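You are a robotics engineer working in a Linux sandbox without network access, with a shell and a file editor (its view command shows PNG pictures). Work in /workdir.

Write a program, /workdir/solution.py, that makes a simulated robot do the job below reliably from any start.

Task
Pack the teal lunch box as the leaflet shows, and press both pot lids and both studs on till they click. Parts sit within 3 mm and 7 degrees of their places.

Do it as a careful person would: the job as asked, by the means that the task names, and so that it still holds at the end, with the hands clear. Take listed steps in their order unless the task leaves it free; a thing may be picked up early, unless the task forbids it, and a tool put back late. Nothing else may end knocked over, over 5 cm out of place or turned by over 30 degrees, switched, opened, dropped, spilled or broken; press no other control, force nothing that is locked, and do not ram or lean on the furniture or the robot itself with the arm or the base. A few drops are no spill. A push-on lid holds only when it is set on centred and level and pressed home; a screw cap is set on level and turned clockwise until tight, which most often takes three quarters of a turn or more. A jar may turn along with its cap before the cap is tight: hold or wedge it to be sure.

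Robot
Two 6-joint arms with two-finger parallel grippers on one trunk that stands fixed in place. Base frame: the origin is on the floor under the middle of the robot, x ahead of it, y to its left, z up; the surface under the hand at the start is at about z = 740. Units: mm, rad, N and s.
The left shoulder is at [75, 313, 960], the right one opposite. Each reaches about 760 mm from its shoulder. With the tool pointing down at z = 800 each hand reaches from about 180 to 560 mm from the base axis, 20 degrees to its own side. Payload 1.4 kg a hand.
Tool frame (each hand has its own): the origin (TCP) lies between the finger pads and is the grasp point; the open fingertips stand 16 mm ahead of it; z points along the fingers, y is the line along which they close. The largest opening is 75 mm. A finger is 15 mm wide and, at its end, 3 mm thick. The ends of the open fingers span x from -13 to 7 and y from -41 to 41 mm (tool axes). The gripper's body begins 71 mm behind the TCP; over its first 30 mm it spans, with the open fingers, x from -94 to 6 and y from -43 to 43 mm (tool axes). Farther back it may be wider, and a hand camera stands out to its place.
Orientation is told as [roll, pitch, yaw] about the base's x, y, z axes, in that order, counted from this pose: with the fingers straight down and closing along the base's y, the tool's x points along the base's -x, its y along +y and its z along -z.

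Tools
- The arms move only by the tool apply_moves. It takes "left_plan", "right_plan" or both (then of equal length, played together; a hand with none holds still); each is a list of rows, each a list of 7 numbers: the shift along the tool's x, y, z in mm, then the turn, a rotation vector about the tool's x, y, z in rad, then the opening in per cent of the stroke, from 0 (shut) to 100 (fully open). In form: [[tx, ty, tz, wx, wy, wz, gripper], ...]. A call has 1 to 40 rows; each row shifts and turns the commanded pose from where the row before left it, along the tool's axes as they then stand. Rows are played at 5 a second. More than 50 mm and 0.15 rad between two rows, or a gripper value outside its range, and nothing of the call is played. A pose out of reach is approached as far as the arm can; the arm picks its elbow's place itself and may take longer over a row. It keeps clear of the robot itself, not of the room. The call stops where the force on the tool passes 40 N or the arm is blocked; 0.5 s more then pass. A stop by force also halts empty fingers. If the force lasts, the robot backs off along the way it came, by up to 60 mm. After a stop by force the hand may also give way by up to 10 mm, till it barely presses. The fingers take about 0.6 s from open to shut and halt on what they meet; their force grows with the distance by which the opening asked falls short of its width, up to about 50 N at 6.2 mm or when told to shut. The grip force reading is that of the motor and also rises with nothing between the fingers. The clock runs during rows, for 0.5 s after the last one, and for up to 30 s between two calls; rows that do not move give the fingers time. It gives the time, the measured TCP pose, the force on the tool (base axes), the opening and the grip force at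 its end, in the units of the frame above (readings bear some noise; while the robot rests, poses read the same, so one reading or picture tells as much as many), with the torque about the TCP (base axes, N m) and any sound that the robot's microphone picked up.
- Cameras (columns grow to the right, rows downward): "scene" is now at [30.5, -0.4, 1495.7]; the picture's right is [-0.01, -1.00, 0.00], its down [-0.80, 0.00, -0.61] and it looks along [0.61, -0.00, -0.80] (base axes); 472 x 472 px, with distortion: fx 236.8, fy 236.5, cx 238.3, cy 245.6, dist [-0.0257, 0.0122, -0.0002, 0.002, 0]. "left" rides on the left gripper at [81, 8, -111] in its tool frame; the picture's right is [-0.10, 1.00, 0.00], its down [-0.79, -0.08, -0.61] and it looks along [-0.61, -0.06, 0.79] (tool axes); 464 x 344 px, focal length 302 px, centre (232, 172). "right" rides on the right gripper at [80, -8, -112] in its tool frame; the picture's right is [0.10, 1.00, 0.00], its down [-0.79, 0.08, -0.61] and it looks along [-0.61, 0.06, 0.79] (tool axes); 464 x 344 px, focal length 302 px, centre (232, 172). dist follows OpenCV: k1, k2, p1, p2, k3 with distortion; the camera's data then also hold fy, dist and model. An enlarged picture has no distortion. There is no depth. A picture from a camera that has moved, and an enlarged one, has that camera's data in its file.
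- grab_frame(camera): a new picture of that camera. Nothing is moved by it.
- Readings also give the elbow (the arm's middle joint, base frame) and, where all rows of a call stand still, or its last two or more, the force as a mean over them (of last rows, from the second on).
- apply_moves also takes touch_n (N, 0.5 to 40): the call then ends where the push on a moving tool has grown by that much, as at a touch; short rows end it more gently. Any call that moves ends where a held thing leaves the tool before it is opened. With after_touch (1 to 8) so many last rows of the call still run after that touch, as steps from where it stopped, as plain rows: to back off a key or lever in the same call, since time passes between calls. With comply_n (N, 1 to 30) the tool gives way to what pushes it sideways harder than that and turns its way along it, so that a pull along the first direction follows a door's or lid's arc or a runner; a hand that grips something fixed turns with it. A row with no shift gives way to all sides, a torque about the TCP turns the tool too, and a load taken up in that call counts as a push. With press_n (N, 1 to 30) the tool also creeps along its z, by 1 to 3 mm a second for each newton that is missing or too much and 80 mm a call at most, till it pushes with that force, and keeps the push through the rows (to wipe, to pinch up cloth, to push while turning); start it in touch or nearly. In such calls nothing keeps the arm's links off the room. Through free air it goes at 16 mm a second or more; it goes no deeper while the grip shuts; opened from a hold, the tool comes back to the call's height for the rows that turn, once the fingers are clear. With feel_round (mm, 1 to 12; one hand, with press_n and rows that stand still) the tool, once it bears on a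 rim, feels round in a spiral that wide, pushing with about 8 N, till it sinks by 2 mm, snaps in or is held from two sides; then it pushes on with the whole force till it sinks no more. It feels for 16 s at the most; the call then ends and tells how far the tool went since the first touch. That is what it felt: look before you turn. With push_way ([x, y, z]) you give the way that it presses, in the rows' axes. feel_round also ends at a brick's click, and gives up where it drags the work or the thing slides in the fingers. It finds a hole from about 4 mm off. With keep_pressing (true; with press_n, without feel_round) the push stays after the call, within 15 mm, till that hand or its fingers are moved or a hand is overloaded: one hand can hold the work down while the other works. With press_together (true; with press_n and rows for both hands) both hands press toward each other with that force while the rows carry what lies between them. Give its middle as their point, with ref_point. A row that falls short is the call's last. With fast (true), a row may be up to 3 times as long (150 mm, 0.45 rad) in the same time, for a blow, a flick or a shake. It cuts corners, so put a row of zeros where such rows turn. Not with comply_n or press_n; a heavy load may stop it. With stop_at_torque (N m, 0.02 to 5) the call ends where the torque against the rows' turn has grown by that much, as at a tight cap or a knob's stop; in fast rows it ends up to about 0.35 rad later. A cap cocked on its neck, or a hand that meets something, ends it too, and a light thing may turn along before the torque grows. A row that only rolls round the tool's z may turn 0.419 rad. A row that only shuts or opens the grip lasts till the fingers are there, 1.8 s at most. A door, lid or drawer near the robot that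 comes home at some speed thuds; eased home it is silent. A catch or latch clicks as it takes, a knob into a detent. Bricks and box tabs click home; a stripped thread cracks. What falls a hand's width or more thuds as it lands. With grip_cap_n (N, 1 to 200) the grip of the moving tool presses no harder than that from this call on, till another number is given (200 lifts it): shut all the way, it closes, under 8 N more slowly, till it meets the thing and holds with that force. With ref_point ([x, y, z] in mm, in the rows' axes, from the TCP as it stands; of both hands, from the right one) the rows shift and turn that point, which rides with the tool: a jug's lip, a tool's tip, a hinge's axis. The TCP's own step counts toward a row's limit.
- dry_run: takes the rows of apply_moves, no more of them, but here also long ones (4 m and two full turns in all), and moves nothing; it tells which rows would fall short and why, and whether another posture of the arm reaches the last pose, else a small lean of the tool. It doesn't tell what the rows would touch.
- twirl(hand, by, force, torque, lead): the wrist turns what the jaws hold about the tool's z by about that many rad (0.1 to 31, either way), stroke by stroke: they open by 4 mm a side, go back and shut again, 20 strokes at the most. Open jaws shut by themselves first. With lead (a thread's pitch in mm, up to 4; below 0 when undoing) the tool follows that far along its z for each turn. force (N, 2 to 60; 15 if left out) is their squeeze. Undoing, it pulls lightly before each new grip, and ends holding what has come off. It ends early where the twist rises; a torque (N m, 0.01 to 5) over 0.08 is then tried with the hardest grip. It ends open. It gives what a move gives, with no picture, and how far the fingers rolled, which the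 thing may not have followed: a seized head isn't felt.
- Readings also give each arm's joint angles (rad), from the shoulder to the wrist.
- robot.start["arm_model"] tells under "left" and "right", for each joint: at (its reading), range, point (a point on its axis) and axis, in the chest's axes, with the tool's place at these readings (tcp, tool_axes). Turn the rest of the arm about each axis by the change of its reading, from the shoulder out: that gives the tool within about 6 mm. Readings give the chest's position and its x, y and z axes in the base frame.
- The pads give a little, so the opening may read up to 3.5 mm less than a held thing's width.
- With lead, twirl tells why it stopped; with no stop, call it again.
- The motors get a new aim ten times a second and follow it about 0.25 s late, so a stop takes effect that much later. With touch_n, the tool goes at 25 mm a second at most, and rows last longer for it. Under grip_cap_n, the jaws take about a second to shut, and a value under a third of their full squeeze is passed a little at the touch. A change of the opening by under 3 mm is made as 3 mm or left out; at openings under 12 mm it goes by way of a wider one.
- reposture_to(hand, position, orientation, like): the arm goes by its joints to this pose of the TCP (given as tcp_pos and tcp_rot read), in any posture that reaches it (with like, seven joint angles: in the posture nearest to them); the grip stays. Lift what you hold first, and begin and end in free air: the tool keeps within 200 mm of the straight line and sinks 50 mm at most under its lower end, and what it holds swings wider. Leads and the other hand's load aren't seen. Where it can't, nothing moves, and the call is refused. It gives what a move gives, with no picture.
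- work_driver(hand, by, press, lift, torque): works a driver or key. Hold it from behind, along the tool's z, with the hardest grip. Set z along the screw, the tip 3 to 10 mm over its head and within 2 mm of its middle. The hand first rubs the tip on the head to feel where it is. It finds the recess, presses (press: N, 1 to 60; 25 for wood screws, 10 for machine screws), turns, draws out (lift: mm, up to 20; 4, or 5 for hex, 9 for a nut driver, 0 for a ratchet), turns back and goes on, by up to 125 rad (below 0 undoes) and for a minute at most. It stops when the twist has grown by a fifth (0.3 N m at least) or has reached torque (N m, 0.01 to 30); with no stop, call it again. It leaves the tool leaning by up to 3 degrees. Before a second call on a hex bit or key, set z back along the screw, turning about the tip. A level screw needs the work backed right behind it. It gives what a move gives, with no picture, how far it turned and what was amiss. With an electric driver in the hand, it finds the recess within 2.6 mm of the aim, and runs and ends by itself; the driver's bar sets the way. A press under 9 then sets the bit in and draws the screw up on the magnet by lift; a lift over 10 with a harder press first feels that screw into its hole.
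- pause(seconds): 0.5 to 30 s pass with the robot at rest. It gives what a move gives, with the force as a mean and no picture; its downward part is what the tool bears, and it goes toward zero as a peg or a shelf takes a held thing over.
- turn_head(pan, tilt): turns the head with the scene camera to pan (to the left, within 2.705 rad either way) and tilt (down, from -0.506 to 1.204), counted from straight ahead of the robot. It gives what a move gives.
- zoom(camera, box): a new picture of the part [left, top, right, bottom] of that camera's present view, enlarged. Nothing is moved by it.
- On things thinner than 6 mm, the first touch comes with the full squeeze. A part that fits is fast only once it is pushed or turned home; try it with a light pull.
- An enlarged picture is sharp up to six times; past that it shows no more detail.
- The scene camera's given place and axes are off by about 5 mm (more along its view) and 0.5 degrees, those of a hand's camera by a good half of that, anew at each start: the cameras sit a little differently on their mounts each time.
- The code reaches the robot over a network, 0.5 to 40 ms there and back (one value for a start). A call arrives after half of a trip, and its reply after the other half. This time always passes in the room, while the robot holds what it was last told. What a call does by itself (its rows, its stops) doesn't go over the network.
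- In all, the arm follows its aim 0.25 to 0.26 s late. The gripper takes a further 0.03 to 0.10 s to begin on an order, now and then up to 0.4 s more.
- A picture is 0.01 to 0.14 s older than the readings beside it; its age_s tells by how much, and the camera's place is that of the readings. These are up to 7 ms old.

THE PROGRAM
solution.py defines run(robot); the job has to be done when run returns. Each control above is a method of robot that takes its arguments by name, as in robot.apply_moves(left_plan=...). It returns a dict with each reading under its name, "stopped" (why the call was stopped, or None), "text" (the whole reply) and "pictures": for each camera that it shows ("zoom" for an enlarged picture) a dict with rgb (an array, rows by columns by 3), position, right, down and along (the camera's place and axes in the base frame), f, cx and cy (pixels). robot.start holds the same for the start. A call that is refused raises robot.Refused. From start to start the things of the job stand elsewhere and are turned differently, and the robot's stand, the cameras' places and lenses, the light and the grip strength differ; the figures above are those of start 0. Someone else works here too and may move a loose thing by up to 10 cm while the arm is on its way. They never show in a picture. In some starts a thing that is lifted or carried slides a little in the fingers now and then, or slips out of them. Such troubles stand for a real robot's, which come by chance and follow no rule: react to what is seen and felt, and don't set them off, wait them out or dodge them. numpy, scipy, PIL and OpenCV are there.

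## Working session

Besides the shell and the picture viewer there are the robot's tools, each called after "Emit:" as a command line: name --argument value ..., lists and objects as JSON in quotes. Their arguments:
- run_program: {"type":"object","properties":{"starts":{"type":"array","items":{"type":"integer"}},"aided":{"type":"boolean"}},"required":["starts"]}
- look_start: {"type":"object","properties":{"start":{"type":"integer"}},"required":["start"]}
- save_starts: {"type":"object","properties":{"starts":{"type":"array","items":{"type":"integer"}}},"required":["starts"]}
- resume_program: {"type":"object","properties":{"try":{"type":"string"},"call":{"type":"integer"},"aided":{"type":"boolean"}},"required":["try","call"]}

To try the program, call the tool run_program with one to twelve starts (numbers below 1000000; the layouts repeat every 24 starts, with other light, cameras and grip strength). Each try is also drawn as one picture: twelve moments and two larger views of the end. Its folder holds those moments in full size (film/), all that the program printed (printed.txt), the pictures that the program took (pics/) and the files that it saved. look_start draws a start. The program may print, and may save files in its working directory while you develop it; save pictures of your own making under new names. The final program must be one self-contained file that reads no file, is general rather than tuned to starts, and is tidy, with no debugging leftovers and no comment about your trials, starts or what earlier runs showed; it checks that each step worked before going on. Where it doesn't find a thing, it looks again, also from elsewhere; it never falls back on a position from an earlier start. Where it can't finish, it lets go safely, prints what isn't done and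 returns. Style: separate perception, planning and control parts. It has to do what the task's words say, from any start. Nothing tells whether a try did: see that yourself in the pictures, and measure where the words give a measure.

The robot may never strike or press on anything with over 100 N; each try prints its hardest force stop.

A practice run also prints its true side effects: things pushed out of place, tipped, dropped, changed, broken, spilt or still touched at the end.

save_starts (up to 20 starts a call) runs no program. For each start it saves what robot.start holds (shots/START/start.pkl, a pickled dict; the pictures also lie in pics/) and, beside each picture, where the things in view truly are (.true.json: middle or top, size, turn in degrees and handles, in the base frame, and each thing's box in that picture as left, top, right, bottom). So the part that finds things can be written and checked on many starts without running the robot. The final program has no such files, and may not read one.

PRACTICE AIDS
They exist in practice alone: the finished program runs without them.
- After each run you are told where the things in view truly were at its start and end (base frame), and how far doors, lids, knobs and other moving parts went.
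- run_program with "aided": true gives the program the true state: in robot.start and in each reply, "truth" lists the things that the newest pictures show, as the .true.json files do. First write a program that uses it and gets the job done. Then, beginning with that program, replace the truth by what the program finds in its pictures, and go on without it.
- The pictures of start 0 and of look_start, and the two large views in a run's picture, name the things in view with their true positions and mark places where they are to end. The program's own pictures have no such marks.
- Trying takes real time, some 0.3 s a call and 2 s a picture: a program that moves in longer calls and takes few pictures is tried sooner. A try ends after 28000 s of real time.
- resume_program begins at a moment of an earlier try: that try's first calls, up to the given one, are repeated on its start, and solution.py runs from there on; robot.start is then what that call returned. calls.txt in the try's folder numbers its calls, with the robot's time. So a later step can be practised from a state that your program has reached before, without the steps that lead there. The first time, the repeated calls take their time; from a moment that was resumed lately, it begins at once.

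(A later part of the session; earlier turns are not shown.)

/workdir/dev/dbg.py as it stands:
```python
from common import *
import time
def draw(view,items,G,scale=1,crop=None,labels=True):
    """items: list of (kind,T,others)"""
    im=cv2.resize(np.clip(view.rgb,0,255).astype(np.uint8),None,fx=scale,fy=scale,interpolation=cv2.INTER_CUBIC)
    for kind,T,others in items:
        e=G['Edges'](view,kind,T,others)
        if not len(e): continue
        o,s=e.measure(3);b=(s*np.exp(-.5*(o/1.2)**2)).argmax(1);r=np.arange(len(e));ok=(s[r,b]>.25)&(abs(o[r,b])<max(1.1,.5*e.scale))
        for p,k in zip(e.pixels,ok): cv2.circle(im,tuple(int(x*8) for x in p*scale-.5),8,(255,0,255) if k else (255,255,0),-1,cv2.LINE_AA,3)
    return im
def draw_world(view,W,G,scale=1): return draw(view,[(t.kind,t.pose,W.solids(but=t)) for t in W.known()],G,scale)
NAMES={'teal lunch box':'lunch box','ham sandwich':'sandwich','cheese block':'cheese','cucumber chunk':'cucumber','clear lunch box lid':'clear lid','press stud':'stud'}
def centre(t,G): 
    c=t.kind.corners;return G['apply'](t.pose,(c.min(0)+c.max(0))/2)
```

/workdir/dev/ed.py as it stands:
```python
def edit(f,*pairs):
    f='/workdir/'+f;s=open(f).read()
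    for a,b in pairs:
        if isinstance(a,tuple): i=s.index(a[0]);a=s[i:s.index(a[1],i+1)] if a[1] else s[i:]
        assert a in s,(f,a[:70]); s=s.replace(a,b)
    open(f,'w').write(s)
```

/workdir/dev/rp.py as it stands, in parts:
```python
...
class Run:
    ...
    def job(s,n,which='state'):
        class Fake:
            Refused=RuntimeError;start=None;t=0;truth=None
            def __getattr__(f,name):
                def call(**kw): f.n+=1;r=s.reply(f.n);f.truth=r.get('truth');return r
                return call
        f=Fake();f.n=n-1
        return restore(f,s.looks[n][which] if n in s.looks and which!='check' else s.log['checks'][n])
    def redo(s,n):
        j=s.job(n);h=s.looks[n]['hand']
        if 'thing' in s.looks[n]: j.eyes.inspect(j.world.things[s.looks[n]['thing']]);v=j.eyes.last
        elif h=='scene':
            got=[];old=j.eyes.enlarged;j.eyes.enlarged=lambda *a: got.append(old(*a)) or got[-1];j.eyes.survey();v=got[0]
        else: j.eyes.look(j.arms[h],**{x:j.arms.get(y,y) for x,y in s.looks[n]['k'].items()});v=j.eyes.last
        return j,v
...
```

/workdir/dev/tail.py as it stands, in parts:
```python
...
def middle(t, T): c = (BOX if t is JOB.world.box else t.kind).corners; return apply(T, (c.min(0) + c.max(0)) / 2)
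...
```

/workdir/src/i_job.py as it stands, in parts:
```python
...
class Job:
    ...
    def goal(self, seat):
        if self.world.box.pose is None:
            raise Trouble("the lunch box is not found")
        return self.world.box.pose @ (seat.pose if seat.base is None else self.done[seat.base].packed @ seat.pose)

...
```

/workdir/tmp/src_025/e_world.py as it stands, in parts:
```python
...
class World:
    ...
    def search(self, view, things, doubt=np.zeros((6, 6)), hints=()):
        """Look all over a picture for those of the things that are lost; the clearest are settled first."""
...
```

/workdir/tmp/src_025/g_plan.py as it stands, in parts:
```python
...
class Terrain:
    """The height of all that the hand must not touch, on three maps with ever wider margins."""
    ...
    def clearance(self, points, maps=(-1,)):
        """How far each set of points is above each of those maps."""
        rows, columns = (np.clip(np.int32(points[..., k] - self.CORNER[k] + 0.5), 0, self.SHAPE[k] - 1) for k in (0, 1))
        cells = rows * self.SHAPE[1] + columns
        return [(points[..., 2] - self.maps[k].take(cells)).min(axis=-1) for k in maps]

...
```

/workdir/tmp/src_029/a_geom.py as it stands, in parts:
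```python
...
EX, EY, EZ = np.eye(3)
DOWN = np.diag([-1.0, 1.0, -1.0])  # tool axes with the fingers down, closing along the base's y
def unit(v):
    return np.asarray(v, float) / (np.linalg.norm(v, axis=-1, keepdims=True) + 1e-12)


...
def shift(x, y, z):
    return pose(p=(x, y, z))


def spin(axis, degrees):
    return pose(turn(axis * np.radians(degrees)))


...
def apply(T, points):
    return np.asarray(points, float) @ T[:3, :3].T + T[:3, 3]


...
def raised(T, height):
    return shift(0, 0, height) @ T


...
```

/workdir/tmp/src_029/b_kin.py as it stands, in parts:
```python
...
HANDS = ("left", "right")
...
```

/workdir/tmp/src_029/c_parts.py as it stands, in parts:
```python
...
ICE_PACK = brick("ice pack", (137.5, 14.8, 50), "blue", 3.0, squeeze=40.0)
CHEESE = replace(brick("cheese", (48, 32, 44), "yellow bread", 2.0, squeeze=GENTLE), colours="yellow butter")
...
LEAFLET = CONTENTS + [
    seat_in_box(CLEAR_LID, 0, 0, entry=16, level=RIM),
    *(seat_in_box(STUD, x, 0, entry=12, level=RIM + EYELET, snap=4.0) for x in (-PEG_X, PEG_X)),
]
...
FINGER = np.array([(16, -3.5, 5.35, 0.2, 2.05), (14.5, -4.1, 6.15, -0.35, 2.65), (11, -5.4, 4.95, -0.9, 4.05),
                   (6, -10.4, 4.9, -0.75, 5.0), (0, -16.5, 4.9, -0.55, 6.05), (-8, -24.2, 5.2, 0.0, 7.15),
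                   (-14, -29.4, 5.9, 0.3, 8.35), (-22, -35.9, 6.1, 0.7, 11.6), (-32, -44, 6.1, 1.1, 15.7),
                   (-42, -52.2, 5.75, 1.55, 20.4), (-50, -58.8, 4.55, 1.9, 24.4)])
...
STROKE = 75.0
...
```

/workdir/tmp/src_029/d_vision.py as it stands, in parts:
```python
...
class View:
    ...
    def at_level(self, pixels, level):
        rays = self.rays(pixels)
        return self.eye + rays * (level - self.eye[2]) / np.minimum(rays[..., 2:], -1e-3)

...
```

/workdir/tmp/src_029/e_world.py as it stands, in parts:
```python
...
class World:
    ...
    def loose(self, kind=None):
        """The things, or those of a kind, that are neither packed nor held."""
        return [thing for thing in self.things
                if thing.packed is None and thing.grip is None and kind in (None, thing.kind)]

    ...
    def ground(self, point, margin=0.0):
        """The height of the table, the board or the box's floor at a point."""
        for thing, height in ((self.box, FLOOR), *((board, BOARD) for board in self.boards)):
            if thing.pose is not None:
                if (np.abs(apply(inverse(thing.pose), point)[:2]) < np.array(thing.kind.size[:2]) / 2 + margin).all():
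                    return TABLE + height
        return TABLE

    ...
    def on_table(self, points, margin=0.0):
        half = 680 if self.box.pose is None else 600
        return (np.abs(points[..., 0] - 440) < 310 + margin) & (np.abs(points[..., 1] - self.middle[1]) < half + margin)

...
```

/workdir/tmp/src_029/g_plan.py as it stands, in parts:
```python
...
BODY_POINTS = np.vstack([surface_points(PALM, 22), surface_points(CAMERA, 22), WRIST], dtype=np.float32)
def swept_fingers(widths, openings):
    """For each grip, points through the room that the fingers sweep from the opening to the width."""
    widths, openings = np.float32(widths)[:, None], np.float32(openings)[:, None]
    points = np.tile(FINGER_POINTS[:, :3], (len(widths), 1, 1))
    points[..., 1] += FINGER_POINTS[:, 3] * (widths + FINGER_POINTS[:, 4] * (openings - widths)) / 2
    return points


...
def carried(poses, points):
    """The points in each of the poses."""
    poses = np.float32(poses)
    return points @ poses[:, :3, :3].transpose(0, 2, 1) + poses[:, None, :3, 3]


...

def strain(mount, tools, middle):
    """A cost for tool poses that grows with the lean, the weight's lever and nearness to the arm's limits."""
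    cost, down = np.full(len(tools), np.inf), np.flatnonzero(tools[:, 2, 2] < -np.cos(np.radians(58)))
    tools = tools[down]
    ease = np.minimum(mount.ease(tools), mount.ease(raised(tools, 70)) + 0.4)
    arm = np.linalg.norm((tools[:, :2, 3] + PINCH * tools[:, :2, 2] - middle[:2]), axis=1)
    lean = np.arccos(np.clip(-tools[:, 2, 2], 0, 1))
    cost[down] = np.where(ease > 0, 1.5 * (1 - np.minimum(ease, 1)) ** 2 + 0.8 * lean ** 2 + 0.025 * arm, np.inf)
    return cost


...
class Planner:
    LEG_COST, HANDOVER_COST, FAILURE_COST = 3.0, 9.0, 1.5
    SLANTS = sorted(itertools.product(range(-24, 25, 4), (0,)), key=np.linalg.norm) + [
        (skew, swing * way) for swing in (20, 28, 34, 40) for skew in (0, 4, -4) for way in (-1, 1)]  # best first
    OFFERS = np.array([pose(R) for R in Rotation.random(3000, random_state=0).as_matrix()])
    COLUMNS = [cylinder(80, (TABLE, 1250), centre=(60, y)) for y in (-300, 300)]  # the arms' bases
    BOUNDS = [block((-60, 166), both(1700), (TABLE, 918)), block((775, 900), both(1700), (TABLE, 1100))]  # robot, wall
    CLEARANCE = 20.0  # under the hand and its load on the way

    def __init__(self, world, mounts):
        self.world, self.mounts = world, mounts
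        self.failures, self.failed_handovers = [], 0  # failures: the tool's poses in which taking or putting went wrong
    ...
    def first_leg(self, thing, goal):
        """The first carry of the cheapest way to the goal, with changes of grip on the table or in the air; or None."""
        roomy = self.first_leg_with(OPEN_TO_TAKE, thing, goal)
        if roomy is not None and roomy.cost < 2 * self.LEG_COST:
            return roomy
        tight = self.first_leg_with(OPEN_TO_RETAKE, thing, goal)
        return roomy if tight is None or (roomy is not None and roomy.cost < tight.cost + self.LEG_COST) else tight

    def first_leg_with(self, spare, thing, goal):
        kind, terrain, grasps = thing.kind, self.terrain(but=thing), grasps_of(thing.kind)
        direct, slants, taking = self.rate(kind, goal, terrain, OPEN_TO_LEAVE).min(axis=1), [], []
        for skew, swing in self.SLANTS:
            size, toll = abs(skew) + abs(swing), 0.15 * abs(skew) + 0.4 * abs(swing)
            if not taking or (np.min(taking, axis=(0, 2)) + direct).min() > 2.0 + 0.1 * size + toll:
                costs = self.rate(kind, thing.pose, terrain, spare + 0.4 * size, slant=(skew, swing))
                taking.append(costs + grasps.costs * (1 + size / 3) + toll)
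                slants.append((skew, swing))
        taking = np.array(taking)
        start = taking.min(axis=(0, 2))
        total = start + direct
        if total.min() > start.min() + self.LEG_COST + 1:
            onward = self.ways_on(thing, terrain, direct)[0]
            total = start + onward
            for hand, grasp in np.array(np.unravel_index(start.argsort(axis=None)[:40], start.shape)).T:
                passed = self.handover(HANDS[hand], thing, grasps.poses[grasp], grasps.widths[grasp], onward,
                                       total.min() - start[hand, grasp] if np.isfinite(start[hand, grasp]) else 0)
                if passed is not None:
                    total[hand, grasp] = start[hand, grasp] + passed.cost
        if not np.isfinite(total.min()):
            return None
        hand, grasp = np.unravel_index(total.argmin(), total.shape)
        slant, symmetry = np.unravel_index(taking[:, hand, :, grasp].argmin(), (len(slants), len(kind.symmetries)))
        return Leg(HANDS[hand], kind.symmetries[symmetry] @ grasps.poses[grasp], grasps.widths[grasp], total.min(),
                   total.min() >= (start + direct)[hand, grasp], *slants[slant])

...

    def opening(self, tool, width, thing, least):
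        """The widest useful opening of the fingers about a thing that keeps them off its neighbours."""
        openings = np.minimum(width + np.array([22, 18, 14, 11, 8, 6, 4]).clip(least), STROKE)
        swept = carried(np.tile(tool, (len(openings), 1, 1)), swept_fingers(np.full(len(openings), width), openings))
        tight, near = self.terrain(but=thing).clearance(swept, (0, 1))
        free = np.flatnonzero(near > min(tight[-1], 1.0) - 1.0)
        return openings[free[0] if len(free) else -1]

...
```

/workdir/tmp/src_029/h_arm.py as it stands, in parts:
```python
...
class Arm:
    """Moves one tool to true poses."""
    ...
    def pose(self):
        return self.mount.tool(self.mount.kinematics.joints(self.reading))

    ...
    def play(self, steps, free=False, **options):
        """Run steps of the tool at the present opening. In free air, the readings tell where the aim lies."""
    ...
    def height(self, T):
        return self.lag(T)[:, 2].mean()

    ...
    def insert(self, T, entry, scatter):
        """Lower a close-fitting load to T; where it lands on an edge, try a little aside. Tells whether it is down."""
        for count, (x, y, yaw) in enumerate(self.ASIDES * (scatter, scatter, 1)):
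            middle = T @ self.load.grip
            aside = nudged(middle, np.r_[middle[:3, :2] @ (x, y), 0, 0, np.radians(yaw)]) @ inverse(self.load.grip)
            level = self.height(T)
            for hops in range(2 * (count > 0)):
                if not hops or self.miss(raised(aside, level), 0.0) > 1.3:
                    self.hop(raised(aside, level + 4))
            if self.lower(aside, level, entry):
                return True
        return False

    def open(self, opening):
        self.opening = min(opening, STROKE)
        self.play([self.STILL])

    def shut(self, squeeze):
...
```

```bash
cd /workdir
awk '/^== 0 divider/{p=1} /^== 1 divider/{p=0} p' runs/029_start17/trace.txt | grep -v "grip_cap" | cut -c1-900;  awk '/^== 3 ice pack @153/{p=1} /^== 4 sa/{p=0} p' runs/029_start17/trace.txt | grep -v "grip_cap" | cut -c1-700; awk '/^== 2 divider/{p=1} /^== 3 /{p=0} p' runs/029_start19/trace.txt | grep -v "grip_cap" | cut -c1-900
```

```text
== 0 divider @34 t=64.1
  take div0 left at [501. 164. 775.] w60 lean5 skew0/0 cost1.0 
  look#36 l cam1.5/0.6 lunbox:79 fooboa:74 div0:91d2 div2:87 yelpot:45n126 div1:78 icepac:77
  look#43 l held[True 89 [-0.2 -0.2 -0.3  0.3 -0.3  0.1]] cam1.1/0.1 lunbox:78 fooboa:72 div2:78 yelpot:39n135 div1:83 icepac:75
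  look#45 l held[True 94 [ 0.2  0.  -0.3  0.  -0.  -0. ]] cam1.5/0.6 lunbox:84 fooboa:63 div2:67 div1:87
   settle x4 miss 2.4/2.0
  look#51 l held[True 94 [ 0.1  0.  -0.2  0.  -0.1 -0. ]] cam0.6/0.1 lunbox:83 fooboa:52d3 div2:75d2 div1:79
   insert 32>34.4(1.0,-0.2)F2 28>29.3(0.2,-1.1)F-0 24>26.7(0.3,-0.4)F5 20>26.4(0.9,0.2)F11 X 31>31.8(2.0,-0.6)F0 22>26.6(2.0,-0.3)F10 18>25.7(1.3,-0.3)F13 X 30>30.6(0.1,0.2)F1 22>26.5(0.2,-0.0)F9 18>25.7(0.1,0.5)F14 X 30>30.0(1.8,1.6)F1 30>30.6(1.2,1.6)F0 22>26.4(1.7,1.2)F5 18>25.6(1.1,1.1)F15 X 29>28.6(-0.2,-1.5)F0 22>26.2(-0.5,-0.8)F10 18>25.2(-0.5,-0.3)F12 X 29>29.3(2.0,0.7)F2 21>26.3(1.9,-0.1)F10 17>25.0(1.4,-0.6)F14 X 29>29.7(-1.8,-0.3)F1 21>26.2(-2.0,-0.1)F11 17>25.2(-2.1,0.1)F13 X -> False
  look#77 l held[True 94 [ 0.1  0.  -0.3 -0.1 -0.1  0.1]] cam0.3/0.1 lunbox:83 fooboa:54 div2:81 div1:75
   insert 29>30.9(0.6,-0.3)F1 25>27.2(0.5,-0.7)F5 21>26.3(0.6,-0.0)F10 17>25.7(0.2,0.0)F14 X 30>30.9(3.7,-0.8)F0 29>28.9(1.6,-0.5)F1 22>26.3(1.6,-1.4)F10 18>25.8(1.0,-1.4)F13 X 30>29.5(-2.4,-0.3)F2 30>30.1(-1.1,0.5)F2 22>21.8(-1.5,1.0)F0 18>19.0(-1.1,0.2)F1 7>7.9(-1.2,0.8)F1 -2>0.9(-0.9,1.0)F6 -> True
  inspect#95 cam0.0/0.0 lunbox:92 fooboa:87d3 lidboa:93 div0:83d2 redpotlid:85 div2:66 div1:81d2
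  sits True [-0.4  0.9  0.1 -0.1  0.   0. ]
== 3 ice pack @153 t=194.5
  take icepac left at [575. 337. 775.] w15 lean16 skew4/0 cost3.2 
  look#155 l cam1.9/0.3 fooboa:91 icepac:85d2 san1:48n146 cuc:74
  look#165 l held[True 84 [-0.3 -0.1 -0.   0.5  0.3 -0.7]] cam0.6/0.1 fooboa:92d2 san1:61d2 cuc:48n49
  look#167 l held[True 87 [ 0.6  0.2 -2.1  0.3  1.6  0.2]] cam0.9/0.2 lunbox:79 fooboa:41n58 lidboa:74
  look#171 l held[True 89 [ 0.2  0.2 -0.7 -0.1  0.4 -0. ]] cam0.6/0.1 lunbox:78 fooboa:42n55 lidboa:76
   insert 32>31.7(2.0,-1.9)F-1 28>29.8(2.6,-1.5)F3 24>27.4(3.2,-1.3)F4 20>23.3(1.7,-0.1)F5 16>18.9(0.6,0.5)F5 12>15.8(0.4,1.0)F6 8>14.1(0.3,0.8)F9 X 18>18.7(0.1,-1.1)F-0 10>15.1(0.5,-1.0)F10 6>13.8(0.9,-0.6)F15 X 18>17.7(1.4,0.3)F-1 10>14.9(1.3,0.4)F8 6>13.8(0.3,-0.2)F13 X 18>17.2(0.5,-0.3)F-0 10>14.6(0.6,-0.6)F7 6>13.9(1.1,0.3)F15 X 18>19.7(0.7,-0.6)F0 18>18.3(0.2,-0.1)F0 10>14.7(-1.0,-0.9)F9 6>13.5(-0.7,-0.3)F12 X 18>18.2(0.4,-1.8)F1 10>14.3(0.6,-0.9)F10 6>14.0(0.4,-1.0)F12 X 18>18.4(0.5,0.4)F-1 18>18.4(0.7,0.3)F0 10>14.5(0.8,0.9)F10 6>13.6(0.6,0.9)F12 X -> False
  look#201 l held[True 90 [-2.7 -0.4  0.1  0.  -6.2  0.3]] cam0.9/0.1 lunbox:70d2 fooboa:35n52 lidboa:77d2
   insert 32>32.7(0.9,1.0)F-0 28>28.7(1.6,1.0)F-1 24>24.6(0.1,1.2)F1 20>22.0(0.5,1.1)F4 9>13.4(-2.5,1.8)F7 5>12.1(-2.8,2.2)F14 X 17>17.6(-1.4,0.5)F0 16>16.7(-1.7,0.0)F0 8>13.4(-2.0,0.0)F9 4>12.2(-2.2,0.1)F13 X 17>17.6(0.5,1.2)F0 8>13.3(0.0,0.9)F10 4>12.2(-0.1,1.1)F13 X 16>16.1(0.2,-0.1)F-0 16>16.6(1.0,0.4)F-1 8>13.2(0.4,0.1)F11 4>12.1(0.1,0.0)F13 X 16>15.2(-1.1,-0.8)F-1 17>17.8(0.1,0.1)F-1 8>12.9(-0.5,-0.2)F8 4>12.3(-0.8,-0.1)F14 X 16>16.4(0.0,-1.5)F1 16>16.6(0.6,-1.6)F1 8>12.9(0.0,-1.3)F9 4>12.4(-0.2,-1.4)F14 X 16>14.8(0.3,1.4)F1 17>16.7(-0.4,1.6)F2 8>13.0(-0.5,1.9)F10 4>12.2(-0.9,1.4)F14 X -> False
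  look#233 l held[True 91 [-1.6 -0.3  0.4  0.4 -4.1  0.3]] cam0.4/0.0 lunbox:76 fooboa:39n53 lidboa:75
   insert 31>29.2(-0.7,0.9)F-1 27>25.6(-1.2,0.5)F1 23>20.7(-2.0,0.9)F-1 19>19.1(-2.0,1.1)F1 8>12.4(-4.0,1.5)F7 4>11.6(-4.2,1.6)F8 X 15>15.0(-3.1,-0.8)F-1 15>13.9(-3.5,-0.8)F2 1>10.9(-3.7,0.2)F15 -> True
  look#247 l cam0.6/0.1 lunbox:67 icepac:18n29
   search [('icepac', array([470.,  -6., 787.]))]
  sits False [-2.5  1.7 17.9 12.7  0.5 -0.3]
== 3 ice pack @247 t=301.3
  take icepac left at [470.  -6. 787.] w15 lean28 skew0/0 cost2.0 
  look#249 l cam1.0/0.2 lunbox:67 icepac:92d4 fooboa:42n50 lidboa:82
  look#256 l held[True 90 [ 0.2 -0.  -1.2  0.2 -0.7 -0.1]] cam0.8/0.1 lunbox:74 fooboa:48n51 lidboa:74
  look#258 l held[True 94 [ 0.2 -0.1 -0.4  0.2  0.  -0.1]] cam0.5/0.1 lunbox:75 fooboa:45n55 lidboa:60
  look#261 l held[True 94 [ 0.1  0.  -0.2  0.1  0.  -0.1]] cam0.4/0.1 lunbox:75 fooboa:34n53 lidboa:71
   insert 30>30.9(-0.6,0.1)F-0 27>27.0(-0.5,0.0)F-0 23>23.7(-0.9,-0.6)F1 19>19.0(-0.5,0.1)F-1 8>9.1(-0.2,-0.8)F0 -2>0.4(-0.4,-0.1)F3 -> True
  look#272 l cam1.1/0.2 lunbox:68 icepac:81
  sits True [ 0.6 -0.2  0.1 -0.  -0.  -0. ]
== 2 divider @88 t=130.8
  take div2 left at [534. 217. 775.] w60 lean14 skew0/0 cost1.0 
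  look#90 l cam0.8/0.1 lunbox:73 fooboa:76 div2:85d2 yelpot:86 cuc:82
  look#97 l held[True 94 [ 0.  -0.3 -1.1  0.6  1.8  0.3]] cam0.6/0.1 lunbox:76d2 fooboa:85 yelpot:85 cuc:87
  look#99 l held[True 94 [ 0.2  0.1 -0.4 -0.1  0.1 -0. ]] cam0.7/0.1 lunbox:81d2 lidboa:73d3 fooboa:39n18 clelid:62
  look#102 l held[True 91 [ 0.1  0.  -0.3 -0.  -0.1 -0. ]] cam0.4/0.0 lunbox:84 lidboa:72d2 fooboa:42n18
   insert 32>33.2(1.0,-0.2)F1 28>30.0(1.2,-0.4)F2 24>26.9(1.9,-0.5)F5 20>25.7(1.8,-0.2)F10 X 30>31.6(2.2,-0.3)F1 30>31.4(2.6,-0.9)F1 22>25.8(1.9,0.6)F8 18>24.9(1.7,1.0)F12 X 29>29.2(-0.5,1.1)F0 21>27.1(-0.7,2.0)F10 X 32>33.6(2.9,1.7)F1 31>30.2(0.8,2.2)F-0 23>27.8(0.7,1.3)F7 19>26.7(1.5,2.7)F13 X 31>32.0(-0.5,-1.2)F1 23>26.0(0.1,-0.8)F6 19>25.3(-0.4,-0.7)F13 X 29>29.3(1.4,0.7)F1 21>25.5(1.9,0.5)F7 17>24.9(1.5,0.1)F15 X 29>28.5(-1.8,1.2)F4 21>26.1(-1.6,2.3)F11 17>25.7(-1.7,2.2)F14 X -> False
  look#128 l held[True 93 [ 0.1  0.2 -0.5 -0.4  0.2  0.1]] cam0.3/0.0 lunbox:83 lidboa:68 fooboa:38n17
   insert 31>30.5(-1.0,0.4)F0 27>27.8(-0.4,0.7)F1 23>23.8(-1.1,0.3)F0 19>21.6(-1.2,0.0)F1 8>11.4(-1.1,-0.8)F1 4>5.7(-1.0,-0.4)F1 -2>0.8(-0.8,-0.4)F7 -> True
  inspect#140 cam0.2/0.0 lunbox:86 lidboa:87d5 fooboa:85 redpot:80 div2:82d2 redpotlid:82
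  sits True [-0.5  0.2  0.1 -0.5 -0.  -0. ]
```

```bash
cd /workdir; python3 - <<'E'
import re,glob,collections
S=collections.defaultdict(list)
for f in sorted(glob.glob('runs/02[3-9]_*/trace.txt')):
    seat=None
    for l in open(f):
        if l.startswith('== ') and l[3].isdigit(): seat=int(l.split()[1])
        if l.startswith('   insert'):
            parts=l.split(' X');hs=[float(re.findall(r'>(-?\d+\.\d)\(',p)[-1]) for p in parts if re.findall(r'>(-?\d+\.\d)\(',p)]
            k={0:'div',1:'div',2:'div',3:'ice',9:'pot',10:'pot',11:'lid',12:'lid',13:'clear',14:'stud',15:'stud'}[seat]
            S[k].append((f[5:8]+'/'+f.split('start')[1].split('/')[0],[round(h) for h in hs],'True' in l[-7:]))
for k,v in S.items():
    print(k,len(v),'first try',sum(len(h)==1 and ok for _,h,ok in v))
    print('   ',' '.join(f"{r}:{','.join(map(str,h))}{'' if ok else '!'}" for r,h,ok in v if len(h)>1 or h[0]>3.5))
E
```

```text
div 67 first try 47
    023/10:24,1 023/6:20,-2 023/7:21,7,6,6,5,4,4! 025/25:26,26,2 025/33:24,24,23,24,24,24,24! 025/33:25,25,8 027/12:25,25,1 027/12:26,0 027/12:25,25,25,25,25,25,25! 027/12:25,2 027/13:26,26,26,26,26,26,26! 027/13:26,26,26,26,1 027/13:26,25,25,25,2 027/14:25,25,1 027/15:26,25,25,25,25,25,26! 027/15:25,1 029/17:26,26,26,26,25,25,25! 029/17:26,26,1 029/18:29,0 029/19:26,25,27,27,25,25,26!
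ice 22 first try 16
    023/29:28,1 024/11:19,13,12,11,12,12,11! 025/27:16,11 029/17:14,14,14,14,14,14,14! 029/17:12,12,12,12,12,12,12! 029/17:12,11
pot 39 first try 38
    025/27:6,4,5,4
lid 37 first try 37
    
clear 18 first try 9
    023/10:15,5,4,4,5,4,4! 023/10:15,15,14,13,13,5,6! 023/10:15,3 024/0:16,15,2 024/2:12,2 024/4:12,12,12,14,12,1 027/13:17,15,14,16,15,2 027/14:13,3 027/15:12,11,3
stud 38 first try 33
    023/7:7,7,6,7,6,8,7! 023/7:6,8,10,11,13,11,7! 023/7:12,10,12,7,9,11,13! 025/25:20,20,20,19,19,18,20! 025/25:23,22,23,22,22,21,23!
```

```bash
cd /workdir; export OMP_NUM_THREADS=1; cat src/_head.py; sed -n 55,141p src/a_geom.py; cat dev/t3.py | head -30
```

```text
import contextlib
import itertools
from dataclasses import dataclass, field, replace
from functools import cache, cached_property
from typing import NamedTuple

import cv2
import numpy as np
from scipy.linalg import block_diag
from scipy.ndimage import gaussian_filter1d, maximum_filter1d
from scipy.spatial import ConvexHull
from scipy.spatial.transform import Rotation


    """The step that nudges origin onto T."""
    return np.r_[T[:3, 3] - origin[:3, 3], turn_vector(T[:3, :3] @ origin[:3, :3].T)]


def raised(T, height):
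    return shift(0, 0, height) @ T


def gap(A, B):
    """Distance (mm) and angle (degrees) between two poses."""
    step = difference(A, B)
    return np.linalg.norm(step[:3]), np.degrees(np.linalg.norm(step[3:]))


def between(A, B, share):
    return nudged(A, difference(B, A) * share)


def heading(T):
    return np.degrees(np.arctan2(T[1, 0], T[0, 0]))


def ring(radius, z, count=48, centre=(0, 0)):
    angle = np.arange(count) * 2 * np.pi / count
    return np.c_[centre[0] + radius * np.cos(angle), centre[1] + radius * np.sin(angle), np.full(count, float(z))]


def rectangle(xs, ys, z, corner=0.0):
    """Outline of a level rectangle with rounded corners."""
    points = []
    for k, (x, y) in enumerate([(xs[1] - corner, ys[1] - corner), (xs[0] + corner, ys[1] - corner),
                                (xs[0] + corner, ys[0] + corner), (xs[1] - corner, ys[0] + corner)]):
        for angle in (k + np.linspace(0, 1, 5 if corner else 1)) * np.pi / 2:
            points.append((x + corner * np.cos(angle), y + corner * np.sin(angle), z))
    return np.array(points, float)


def layers(zs, edge):
    """Heights and insets of the slices through a prism whose top and bottom edges are rounded."""
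    angles = np.linspace(0, np.pi / 2, 4) if edge else [0.0]
    return [(z + way * edge * (1 - np.sin(a)), edge * (1 - np.cos(a))) for z, way in zip(zs, (1, -1)) for a in angles]


def block(xs, ys, zs, edge=0.0, corner=0.0):
    corner = max(corner, edge)
    return np.vstack([rectangle((xs[0] + d, xs[1] - d), (ys[0] + d, ys[1] - d), z, corner - d)
                      for z, d in layers(zs, edge)])


def cylinder(radius, zs, edge=0.0, centre=(0, 0), count=48):
    return np.vstack([ring(radius - d, z, count, centre) for z, d in layers(zs, edge)])


def both(size):
    return -size / 2, size / 2


class Solid:
    """A convex body, as the planes that bound it."""

    def __init__(self, corners):
        self.corners = np.asarray(corners, float)
        planes = ConvexHull(self.corners).equations
        _, first = np.unique(planes.round(3) + 0.0, axis=0, return_index=True)
        self.normals, self.offsets = planes[first, :3], planes[first, 3]
        self.centre = (self.corners.min(0) + self.corners.max(0)) / 2
        self.radius = np.linalg.norm(self.corners - self.centre, axis=1).max()

    def distance(self, points):
        """Distance of the points from the body, never overstated; negative inside."""
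        return (points @ self.normals.T + self.offsets).max(axis=-1)

    def entry(self, eye, points, margin):
        """Where the lines from the eye enter the body grown by margin, as shares of the way to the points."""
        start = self.normals @ eye + self.offsets - margin
        slope = (points - eye) @ self.normals.T
        slope[np.abs(slope) < 1e-9] = 1e-9
        share = -start / slope
        enter = np.where(slope < 0, share, 0.0).max(axis=1)
        return np.where(enter < np.where(slope > 0, share, np.inf).min(axis=1), enter, np.inf)


def surface_points(corners, spacing):
    """Points all over a convex piece."""
    solid, low, high = Solid(corners), corners.min(axis=0), corners.max(axis=0)
    grid = np.stack(np.meshgrid(*(np.linspace(a, b, 2 + int((b - a) / spacing)) for a, b in zip(low, high))), -1)
    return np.float32(np.vstack([grid[np.abs(solid.distance(grid)) < 0.3 * spacing], corners[::1 + len(corners) // 40]]))
from rp import *
R=Run('025_start25');j=R.job(min(R.log['checks']),'check');W=j.world;d=W.loose(DIVIDER)[0];G=j.goal(LEAFLET[0])
def test(label,T):
    d.pose=T;t0=time.process_time();leg=j.planner.first_leg(d,G)
    print(label,T[:3,3].round(),None if leg is None else f'{leg.hand} w{leg.width:.0f} lean{np.degrees(np.arccos(-(T @ leg.grasp)[2, 2])):.0f} skew{leg.skew}/{leg.swing} cost{leg.cost:.1f} direct {leg.direct}','%.0fs'%(time.process_time()-t0),flush=True)
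flat=spin(EX,90)
for x,y,yaw in((330,100,0),(330,100,60),(420,-150,30),(600,220,0),(600,220,90),(640,200,45)):
    T=DIVIDER.standing(shift(x,y,0)@spin(EZ,yaw)@flat,W.ground(np.array([x,y,0])));test(f'yaw{yaw}',T)
for x,y,yaw in((-74,20,0),(9.6,0,0),(9.6,30,90)):
    test('box',W.box.pose@DIVIDER.standing(shift(x,y,0)@spin(EZ,yaw)@flat,FLOOR))
```

```bash
cd /workdir; export OMP_NUM_THREADS=1; grep -h "take icepac" runs/02[1-5]_start{5,29,53}/trace.txt 2>/dev/null; python3 - <<'E'
exec(open('dev/ed.py').read())
edit('src/_head.py',('gaussian_filter1d, maximum_filter1d','distance_transform_edt, gaussian_filter1d, grey_erosion, maximum_filter1d'))
edit('src/h_arm.py',
('''        self.opening = min(opening, STROKE)
        self.play([self.STILL])
''','''        """Open the fingers; where walls halt them, give way again, lest they stay wedged there."""
        self.opening = min(opening, STROKE)
        self.play([self.STILL])
        if self.width < self.opening - 0.8:
            self.opening = min(self.opening - 3.1, self.width - 0.3)
            self.play([self.STILL])
'''),
('''            level = self.height(T)
            for hops''','''            level = self.height(T)
            if level < entry - 9:  # jammed part way in
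                break
            for hops'''))
edit('src/g_plan.py',
('''def strain(mount, tools, middle):''','''def leaning_tools(outward):
    """Turns of the tool, and their leans in degrees, in which it points down and that way."""
    leans, yaws = np.mgrid[0:51:5, 0:360:15].reshape(2, -1)
    return np.array([spin(np.cross(outward, EZ), lean) @ spin(EZ, yaw) @ pose(DOWN)
                     for lean, yaw in zip(leans, yaws)]), leans


def descent(worth, tolls, starts):
    """On a grid, the cheapest path from any of the starts, with tolls on the way, to a cell that is worth stopping in."""
    steps = np.linalg.norm(np.mgrid[-1:2, -1:2], axis=0) * 0.4
    for _ in range(100):
        worth = np.minimum(worth, grey_erosion(worth, structure=-steps) + tolls)
    path = [min(map(tuple, starts), key=lambda cell: worth[cell])]
    while True:
        row, column = path[-1]
        near = worth[row - 1:row + 2, column - 1:column + 2] + steps
        if not near.min() < worth[row, column]:
            return np.array(path)
        path.append(tuple(np.add(np.unravel_index(near.argmin(), (3, 3)), (row - 1, column - 1))))


def strain(mount, tools, middle):'''),
('''np.flatnonzero(tools[:, 2, 2] < -np.cos(np.radians(58)))''','''np.flatnonzero(tools[:, 2, 2] < -np.cos(np.radians(62)))'''),
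('''        (skew, swing * way) for swing in (20, 28, 34, 40) for skew in (0, 4, -4) for way in (-1, 1)]  # best first''',
'''        (skew, swing * way) for swing in (10, 20, 28, 34, 40) for skew in (0, 4, -4, 8, -8, 14, -14) for way in (-1, 1)]'''),
('''(np.min(taking, axis=(0, 2)) + direct).min() > 2.0''','''(np.min(taking, axis=(0, 2)) + direct.clip(0, 10)).min() > 2.0'''),
('''    def opening(self, tool''','''    def towing(self, thing):
        """How to draw a flat thing nearer with the shut fingers on its top: a hand and its poses on the way; or None."""
        T, terrain, cell = thing.pose, self.terrain(but=thing), 4
        (thickness, width, length), along = sorted(thing.kind.size), T[:3, np.argmax(thing.kind.size)]
        hand, level = HANDS[int(T[1, 3] < 0)], self.world.ground(T[:3, 3])
        mount, corners = self.mounts[hand], apply(T, thing.kind.corners)
        if np.ptp(corners[:, 2]) > 25 or thickness > 16:
            return None
        places = np.moveaxis(np.mgrid[:Terrain.SHAPE[0]:cell, :Terrain.SHAPE[1]:cell], 0, -1) + Terrain.CORNER
        free = (np.abs(terrain.maps[0, ::cell, ::cell] - level) < 1) & self.world.on_table(places, -10)
        lack = np.maximum(width / 2 + 12 - cell * distance_transform_edt(free), 0)
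        reach = np.maximum(np.linalg.norm(places - mount.kinematics.base[:2], axis=2), 420)
        heads = T[:3, 3] + np.outer((-1, 1), along) * (length - 0.8 * width) / 2 * (length > 2 * width)
        path = descent(reach + 3 * lack, 0.005 * lack ** 2 + 1000 * ~free, np.int32((heads[:, :2] - Terrain.CORNER) / cell + 0.5))
        path = gaussian_filter1d(places[tuple(path.T)], 3.0, axis=0, mode="nearest")
        path = np.c_[path, np.full(len(path), level + thickness)][::3]
        turns, leans = leaning_tools(unit((path.mean(axis=0) - mount.kinematics.base) * (1, 1, 0)))
        tools = np.array([shift(*point) @ turns @ shift(0, 0, -FINGER[0, 0]) for point in path])
        flat = tools.reshape(-1, 4, 4)
        tips, body = (terrain.clearance(carried(flat, points), (k,))[0]
                      for points, k in ((swept_fingers([0], [0])[0], 0), (BODY_POINTS, -1)))
        ease = np.minimum(mount.ease(flat), mount.ease(raised(flat, 40)) + 0.2)
        counts = np.cumprod(((ease > 0.2) & (tips > -2) & (body > 6)).reshape(len(path), -1), axis=0).sum(axis=0)
        best = (counts - leans / 20 + np.minimum(body, 20).reshape(len(path), -1).min(axis=0) / 100).argmax()
        return (hand, tools[:counts[best], best]) if counts[best] > 2 else None

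    def opening(self, tool'''))
E
cd dev; cat > t4.py <<'E'
from rp import *
R=Run('029_start18')
txt=open(R.dir+'/trace.txt').read()
def showleg(j,t,seat):
    t0=time.process_time();leg=j.planner.first_leg(t,j.goal(seat))
    print(t,t.pose[:3,3].round(),None if leg is None else f'{leg.hand} w{leg.width:.0f} lean{np.degrees(np.arccos(-(t.pose @ leg.grasp)[2, 2])):.0f} skew{leg.skew}/{leg.swing} cost{leg.cost:.1f} direct {leg.direct}','%.0fs'%(time.process_time()-t0),flush=True)
j=R.job(int(re.search(r'== 6 cheese @(\d+)',txt)[1]),'check')
showleg(j,j.world.loose(CHEESE)[0],LEAFLET[6])
j=R.job(126,'check');t=j.world.loose(ICE_PACK)[0];showleg(j,t,LEAFLET[3])
t0=time.process_time();w=j.planner.towing(t);print(time.process_time()-t0)
if w: print(w[0],w[1][0].round(2),[tuple(apply(T,16*EZ)[:2].round().astype(int).tolist()) for T in w[1]])
ter=j.planner.terrain();im=cv2.cvtColor(np.uint8(np.clip((ter.maps[0]-740)*4,0,255)),cv2.COLOR_GRAY2BGR)
for T in w[1] if w else (): p=apply(T,16*EZ)[:2]-Terrain.CORNER;cv2.circle(im,(int(p[1]),int(p[0])),3,(0,0,255),-1)
cv2.imwrite('/workdir/tmp/a.png',im[400:860,700:1450][::-1,::-1])
E
python3 t4.py
```

```text
  take icepac left at [687. 461. 749.] w50 lean52 skew0/34 cost30.9 VIA
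  take icepac right at [301.  79. 809.] w15 lean38 skew-4/0 cost2.8 
  take icepac left at [694. 458. 750.] w50 lean53 skew0/28 cost31.2 VIA
  take icepac right at [301.  78. 809.] w15 lean45 skew0/0 cost3.1 
cheese [710.  46. 762.] left w48 lean53 skew-14/34 cost25.1 direct True 1s
ice pack [706. 406. 752.] None 2s
0.143807421
left [[ -0.1   0.8   0.6 700.9]
 [  1.   -0.1   0.2 456.2]
 [  0.2   0.6  -0.8 767.9]
 [  0.    0.    0.    1. ]] [(710, 459), (711, 467), (711, 478), (709, 490), (703, 501), (696, 509)]
```

```bash
cd /workdir/dev; export OMP_NUM_THREADS=1; python3 - <<'E'
from rp import *
R=Run('029_start18');j,v=R.redo(27)
print(j.world.middle)
for name,p in dict(left1=(490,3),left2=(283,545),right1=(1278,3),right2=(1475,520),cloth1=(513,55),cloth2=(600,58),cloth3=(670,20),leaf1=(697,50),leaf2=(1033,52),rc1=(1090,98),rc2=(1245,85),rc3=(1150,103)).items(): print(name,v.at_level(np.array(p),740).round()[:2])
E
```

```text
[532.4   9.5   0. ]
left1 [853. 535.]
left2 [170. 532.]
right1 [ 856. -518.]
right2 [ 193. -522.]
cloth1 [758. 480.]
cloth2 [753. 369.]
cloth3 [822. 290.]
leaf1 [768. 248.]
leaf2 [ 765. -181.]
rc1 [ 688. -244.]
rc2 [ 710. -439.]
rc3 [ 680. -316.]
```

```bash
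cd /workdir; export OMP_NUM_THREADS=1; python3 - <<'E'
exec(open('dev/ed.py').read())
edit('src/g_plan.py',
(('''        free = (np.abs(terrain.maps[0, ::cell''','''        lack ='''),'''        free = np.abs(terrain.maps[0, ::cell, ::cell] - level) < 1
        free &= (places[..., 0] < 755) & (np.abs(places[..., 1] - self.world.middle[1]) < 520)
'''),
('1000 * ~free','1000 * (lack > 18)'))
E
cd dev; python3 t4.py | tail -6
```

```text
ice pack [706. 406. 752.] None 1s
0.1414554370000003
left [[  0.2  -0.8   0.5 699. ]
 [ -1.   -0.2   0.  352.9]
 [  0.1  -0.5  -0.9 768.7]
 [  0.    0.    0.    1. ]] [(707, 353), (710, 345), (712, 334), (712, 322), (712, 311), (712, 303)]
```

View /workdir/tmp/a.png

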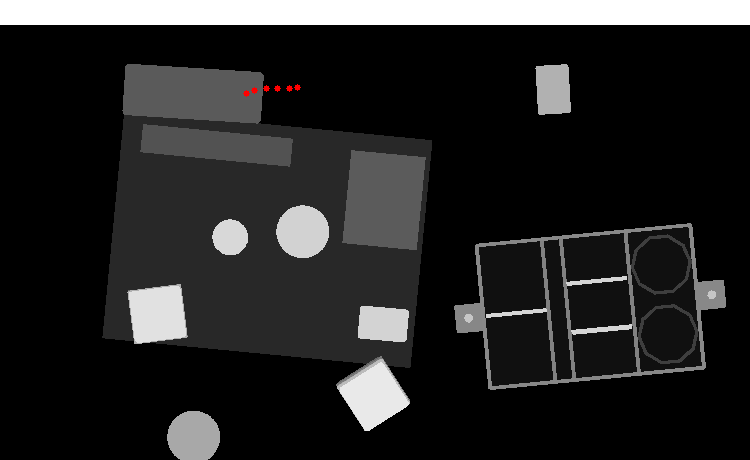

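```bash
cd /workdir; wc -c src/*; cat dev/t4.py
```

```text
   411 src/_head.py
  4923 src/a_geom.py
  3681 src/b_kin.py
 13399 src/c_parts.py
 20550 src/d_vision.py
 24957 src/e_world.py
  9856 src/f_eyes.py
 26262 src/g_plan.py
  7843 src/h_arm.py
 16459 src/i_job.py
128341 total
from rp import *
R=Run('029_start18')
txt=open(R.dir+'/trace.txt').read()
def showleg(j,t,seat):
    t0=time.process_time();leg=j.planner.first_leg(t,j.goal(seat))
    print(t,t.pose[:3,3].round(),None if leg is None else f'{leg.hand} w{leg.width:.0f} lean{np.degrees(np.arccos(-(t.pose @ leg.grasp)[2, 2])):.0f} skew{leg.skew}/{leg.swing} cost{leg.cost:.1f} direct {leg.direct}','%.0fs'%(time.process_time()-t0),flush=True)
j=R.job(int(re.search(r'== 6 cheese @(\d+)',txt)[1]),'check')
showleg(j,j.world.loose(CHEESE)[0],LEAFLET[6])
j=R.job(126,'check');t=j.world.loose(ICE_PACK)[0];showleg(j,t,LEAFLET[3])
t0=time.process_time();w=j.planner.towing(t);print(time.process_time()-t0)
if w: print(w[0],w[1][0].round(2),[tuple(apply(T,16*EZ)[:2].round().astype(int).tolist()) for T in w[1]])
ter=j.planner.terrain();im=cv2.cvtColor(np.uint8(np.clip((ter.maps[0]-740)*4,0,255)),cv2.COLOR_GRAY2BGR)
for T in w[1] if w else (): p=apply(T,16*EZ)[:2]-Terrain.CORNER;cv2.circle(im,(int(p[1]),int(p[0])),3,(0,0,255),-1)
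cv2.imwrite('/workdir/tmp/a.png',im[400:860,700:1450][::-1,::-1])
```

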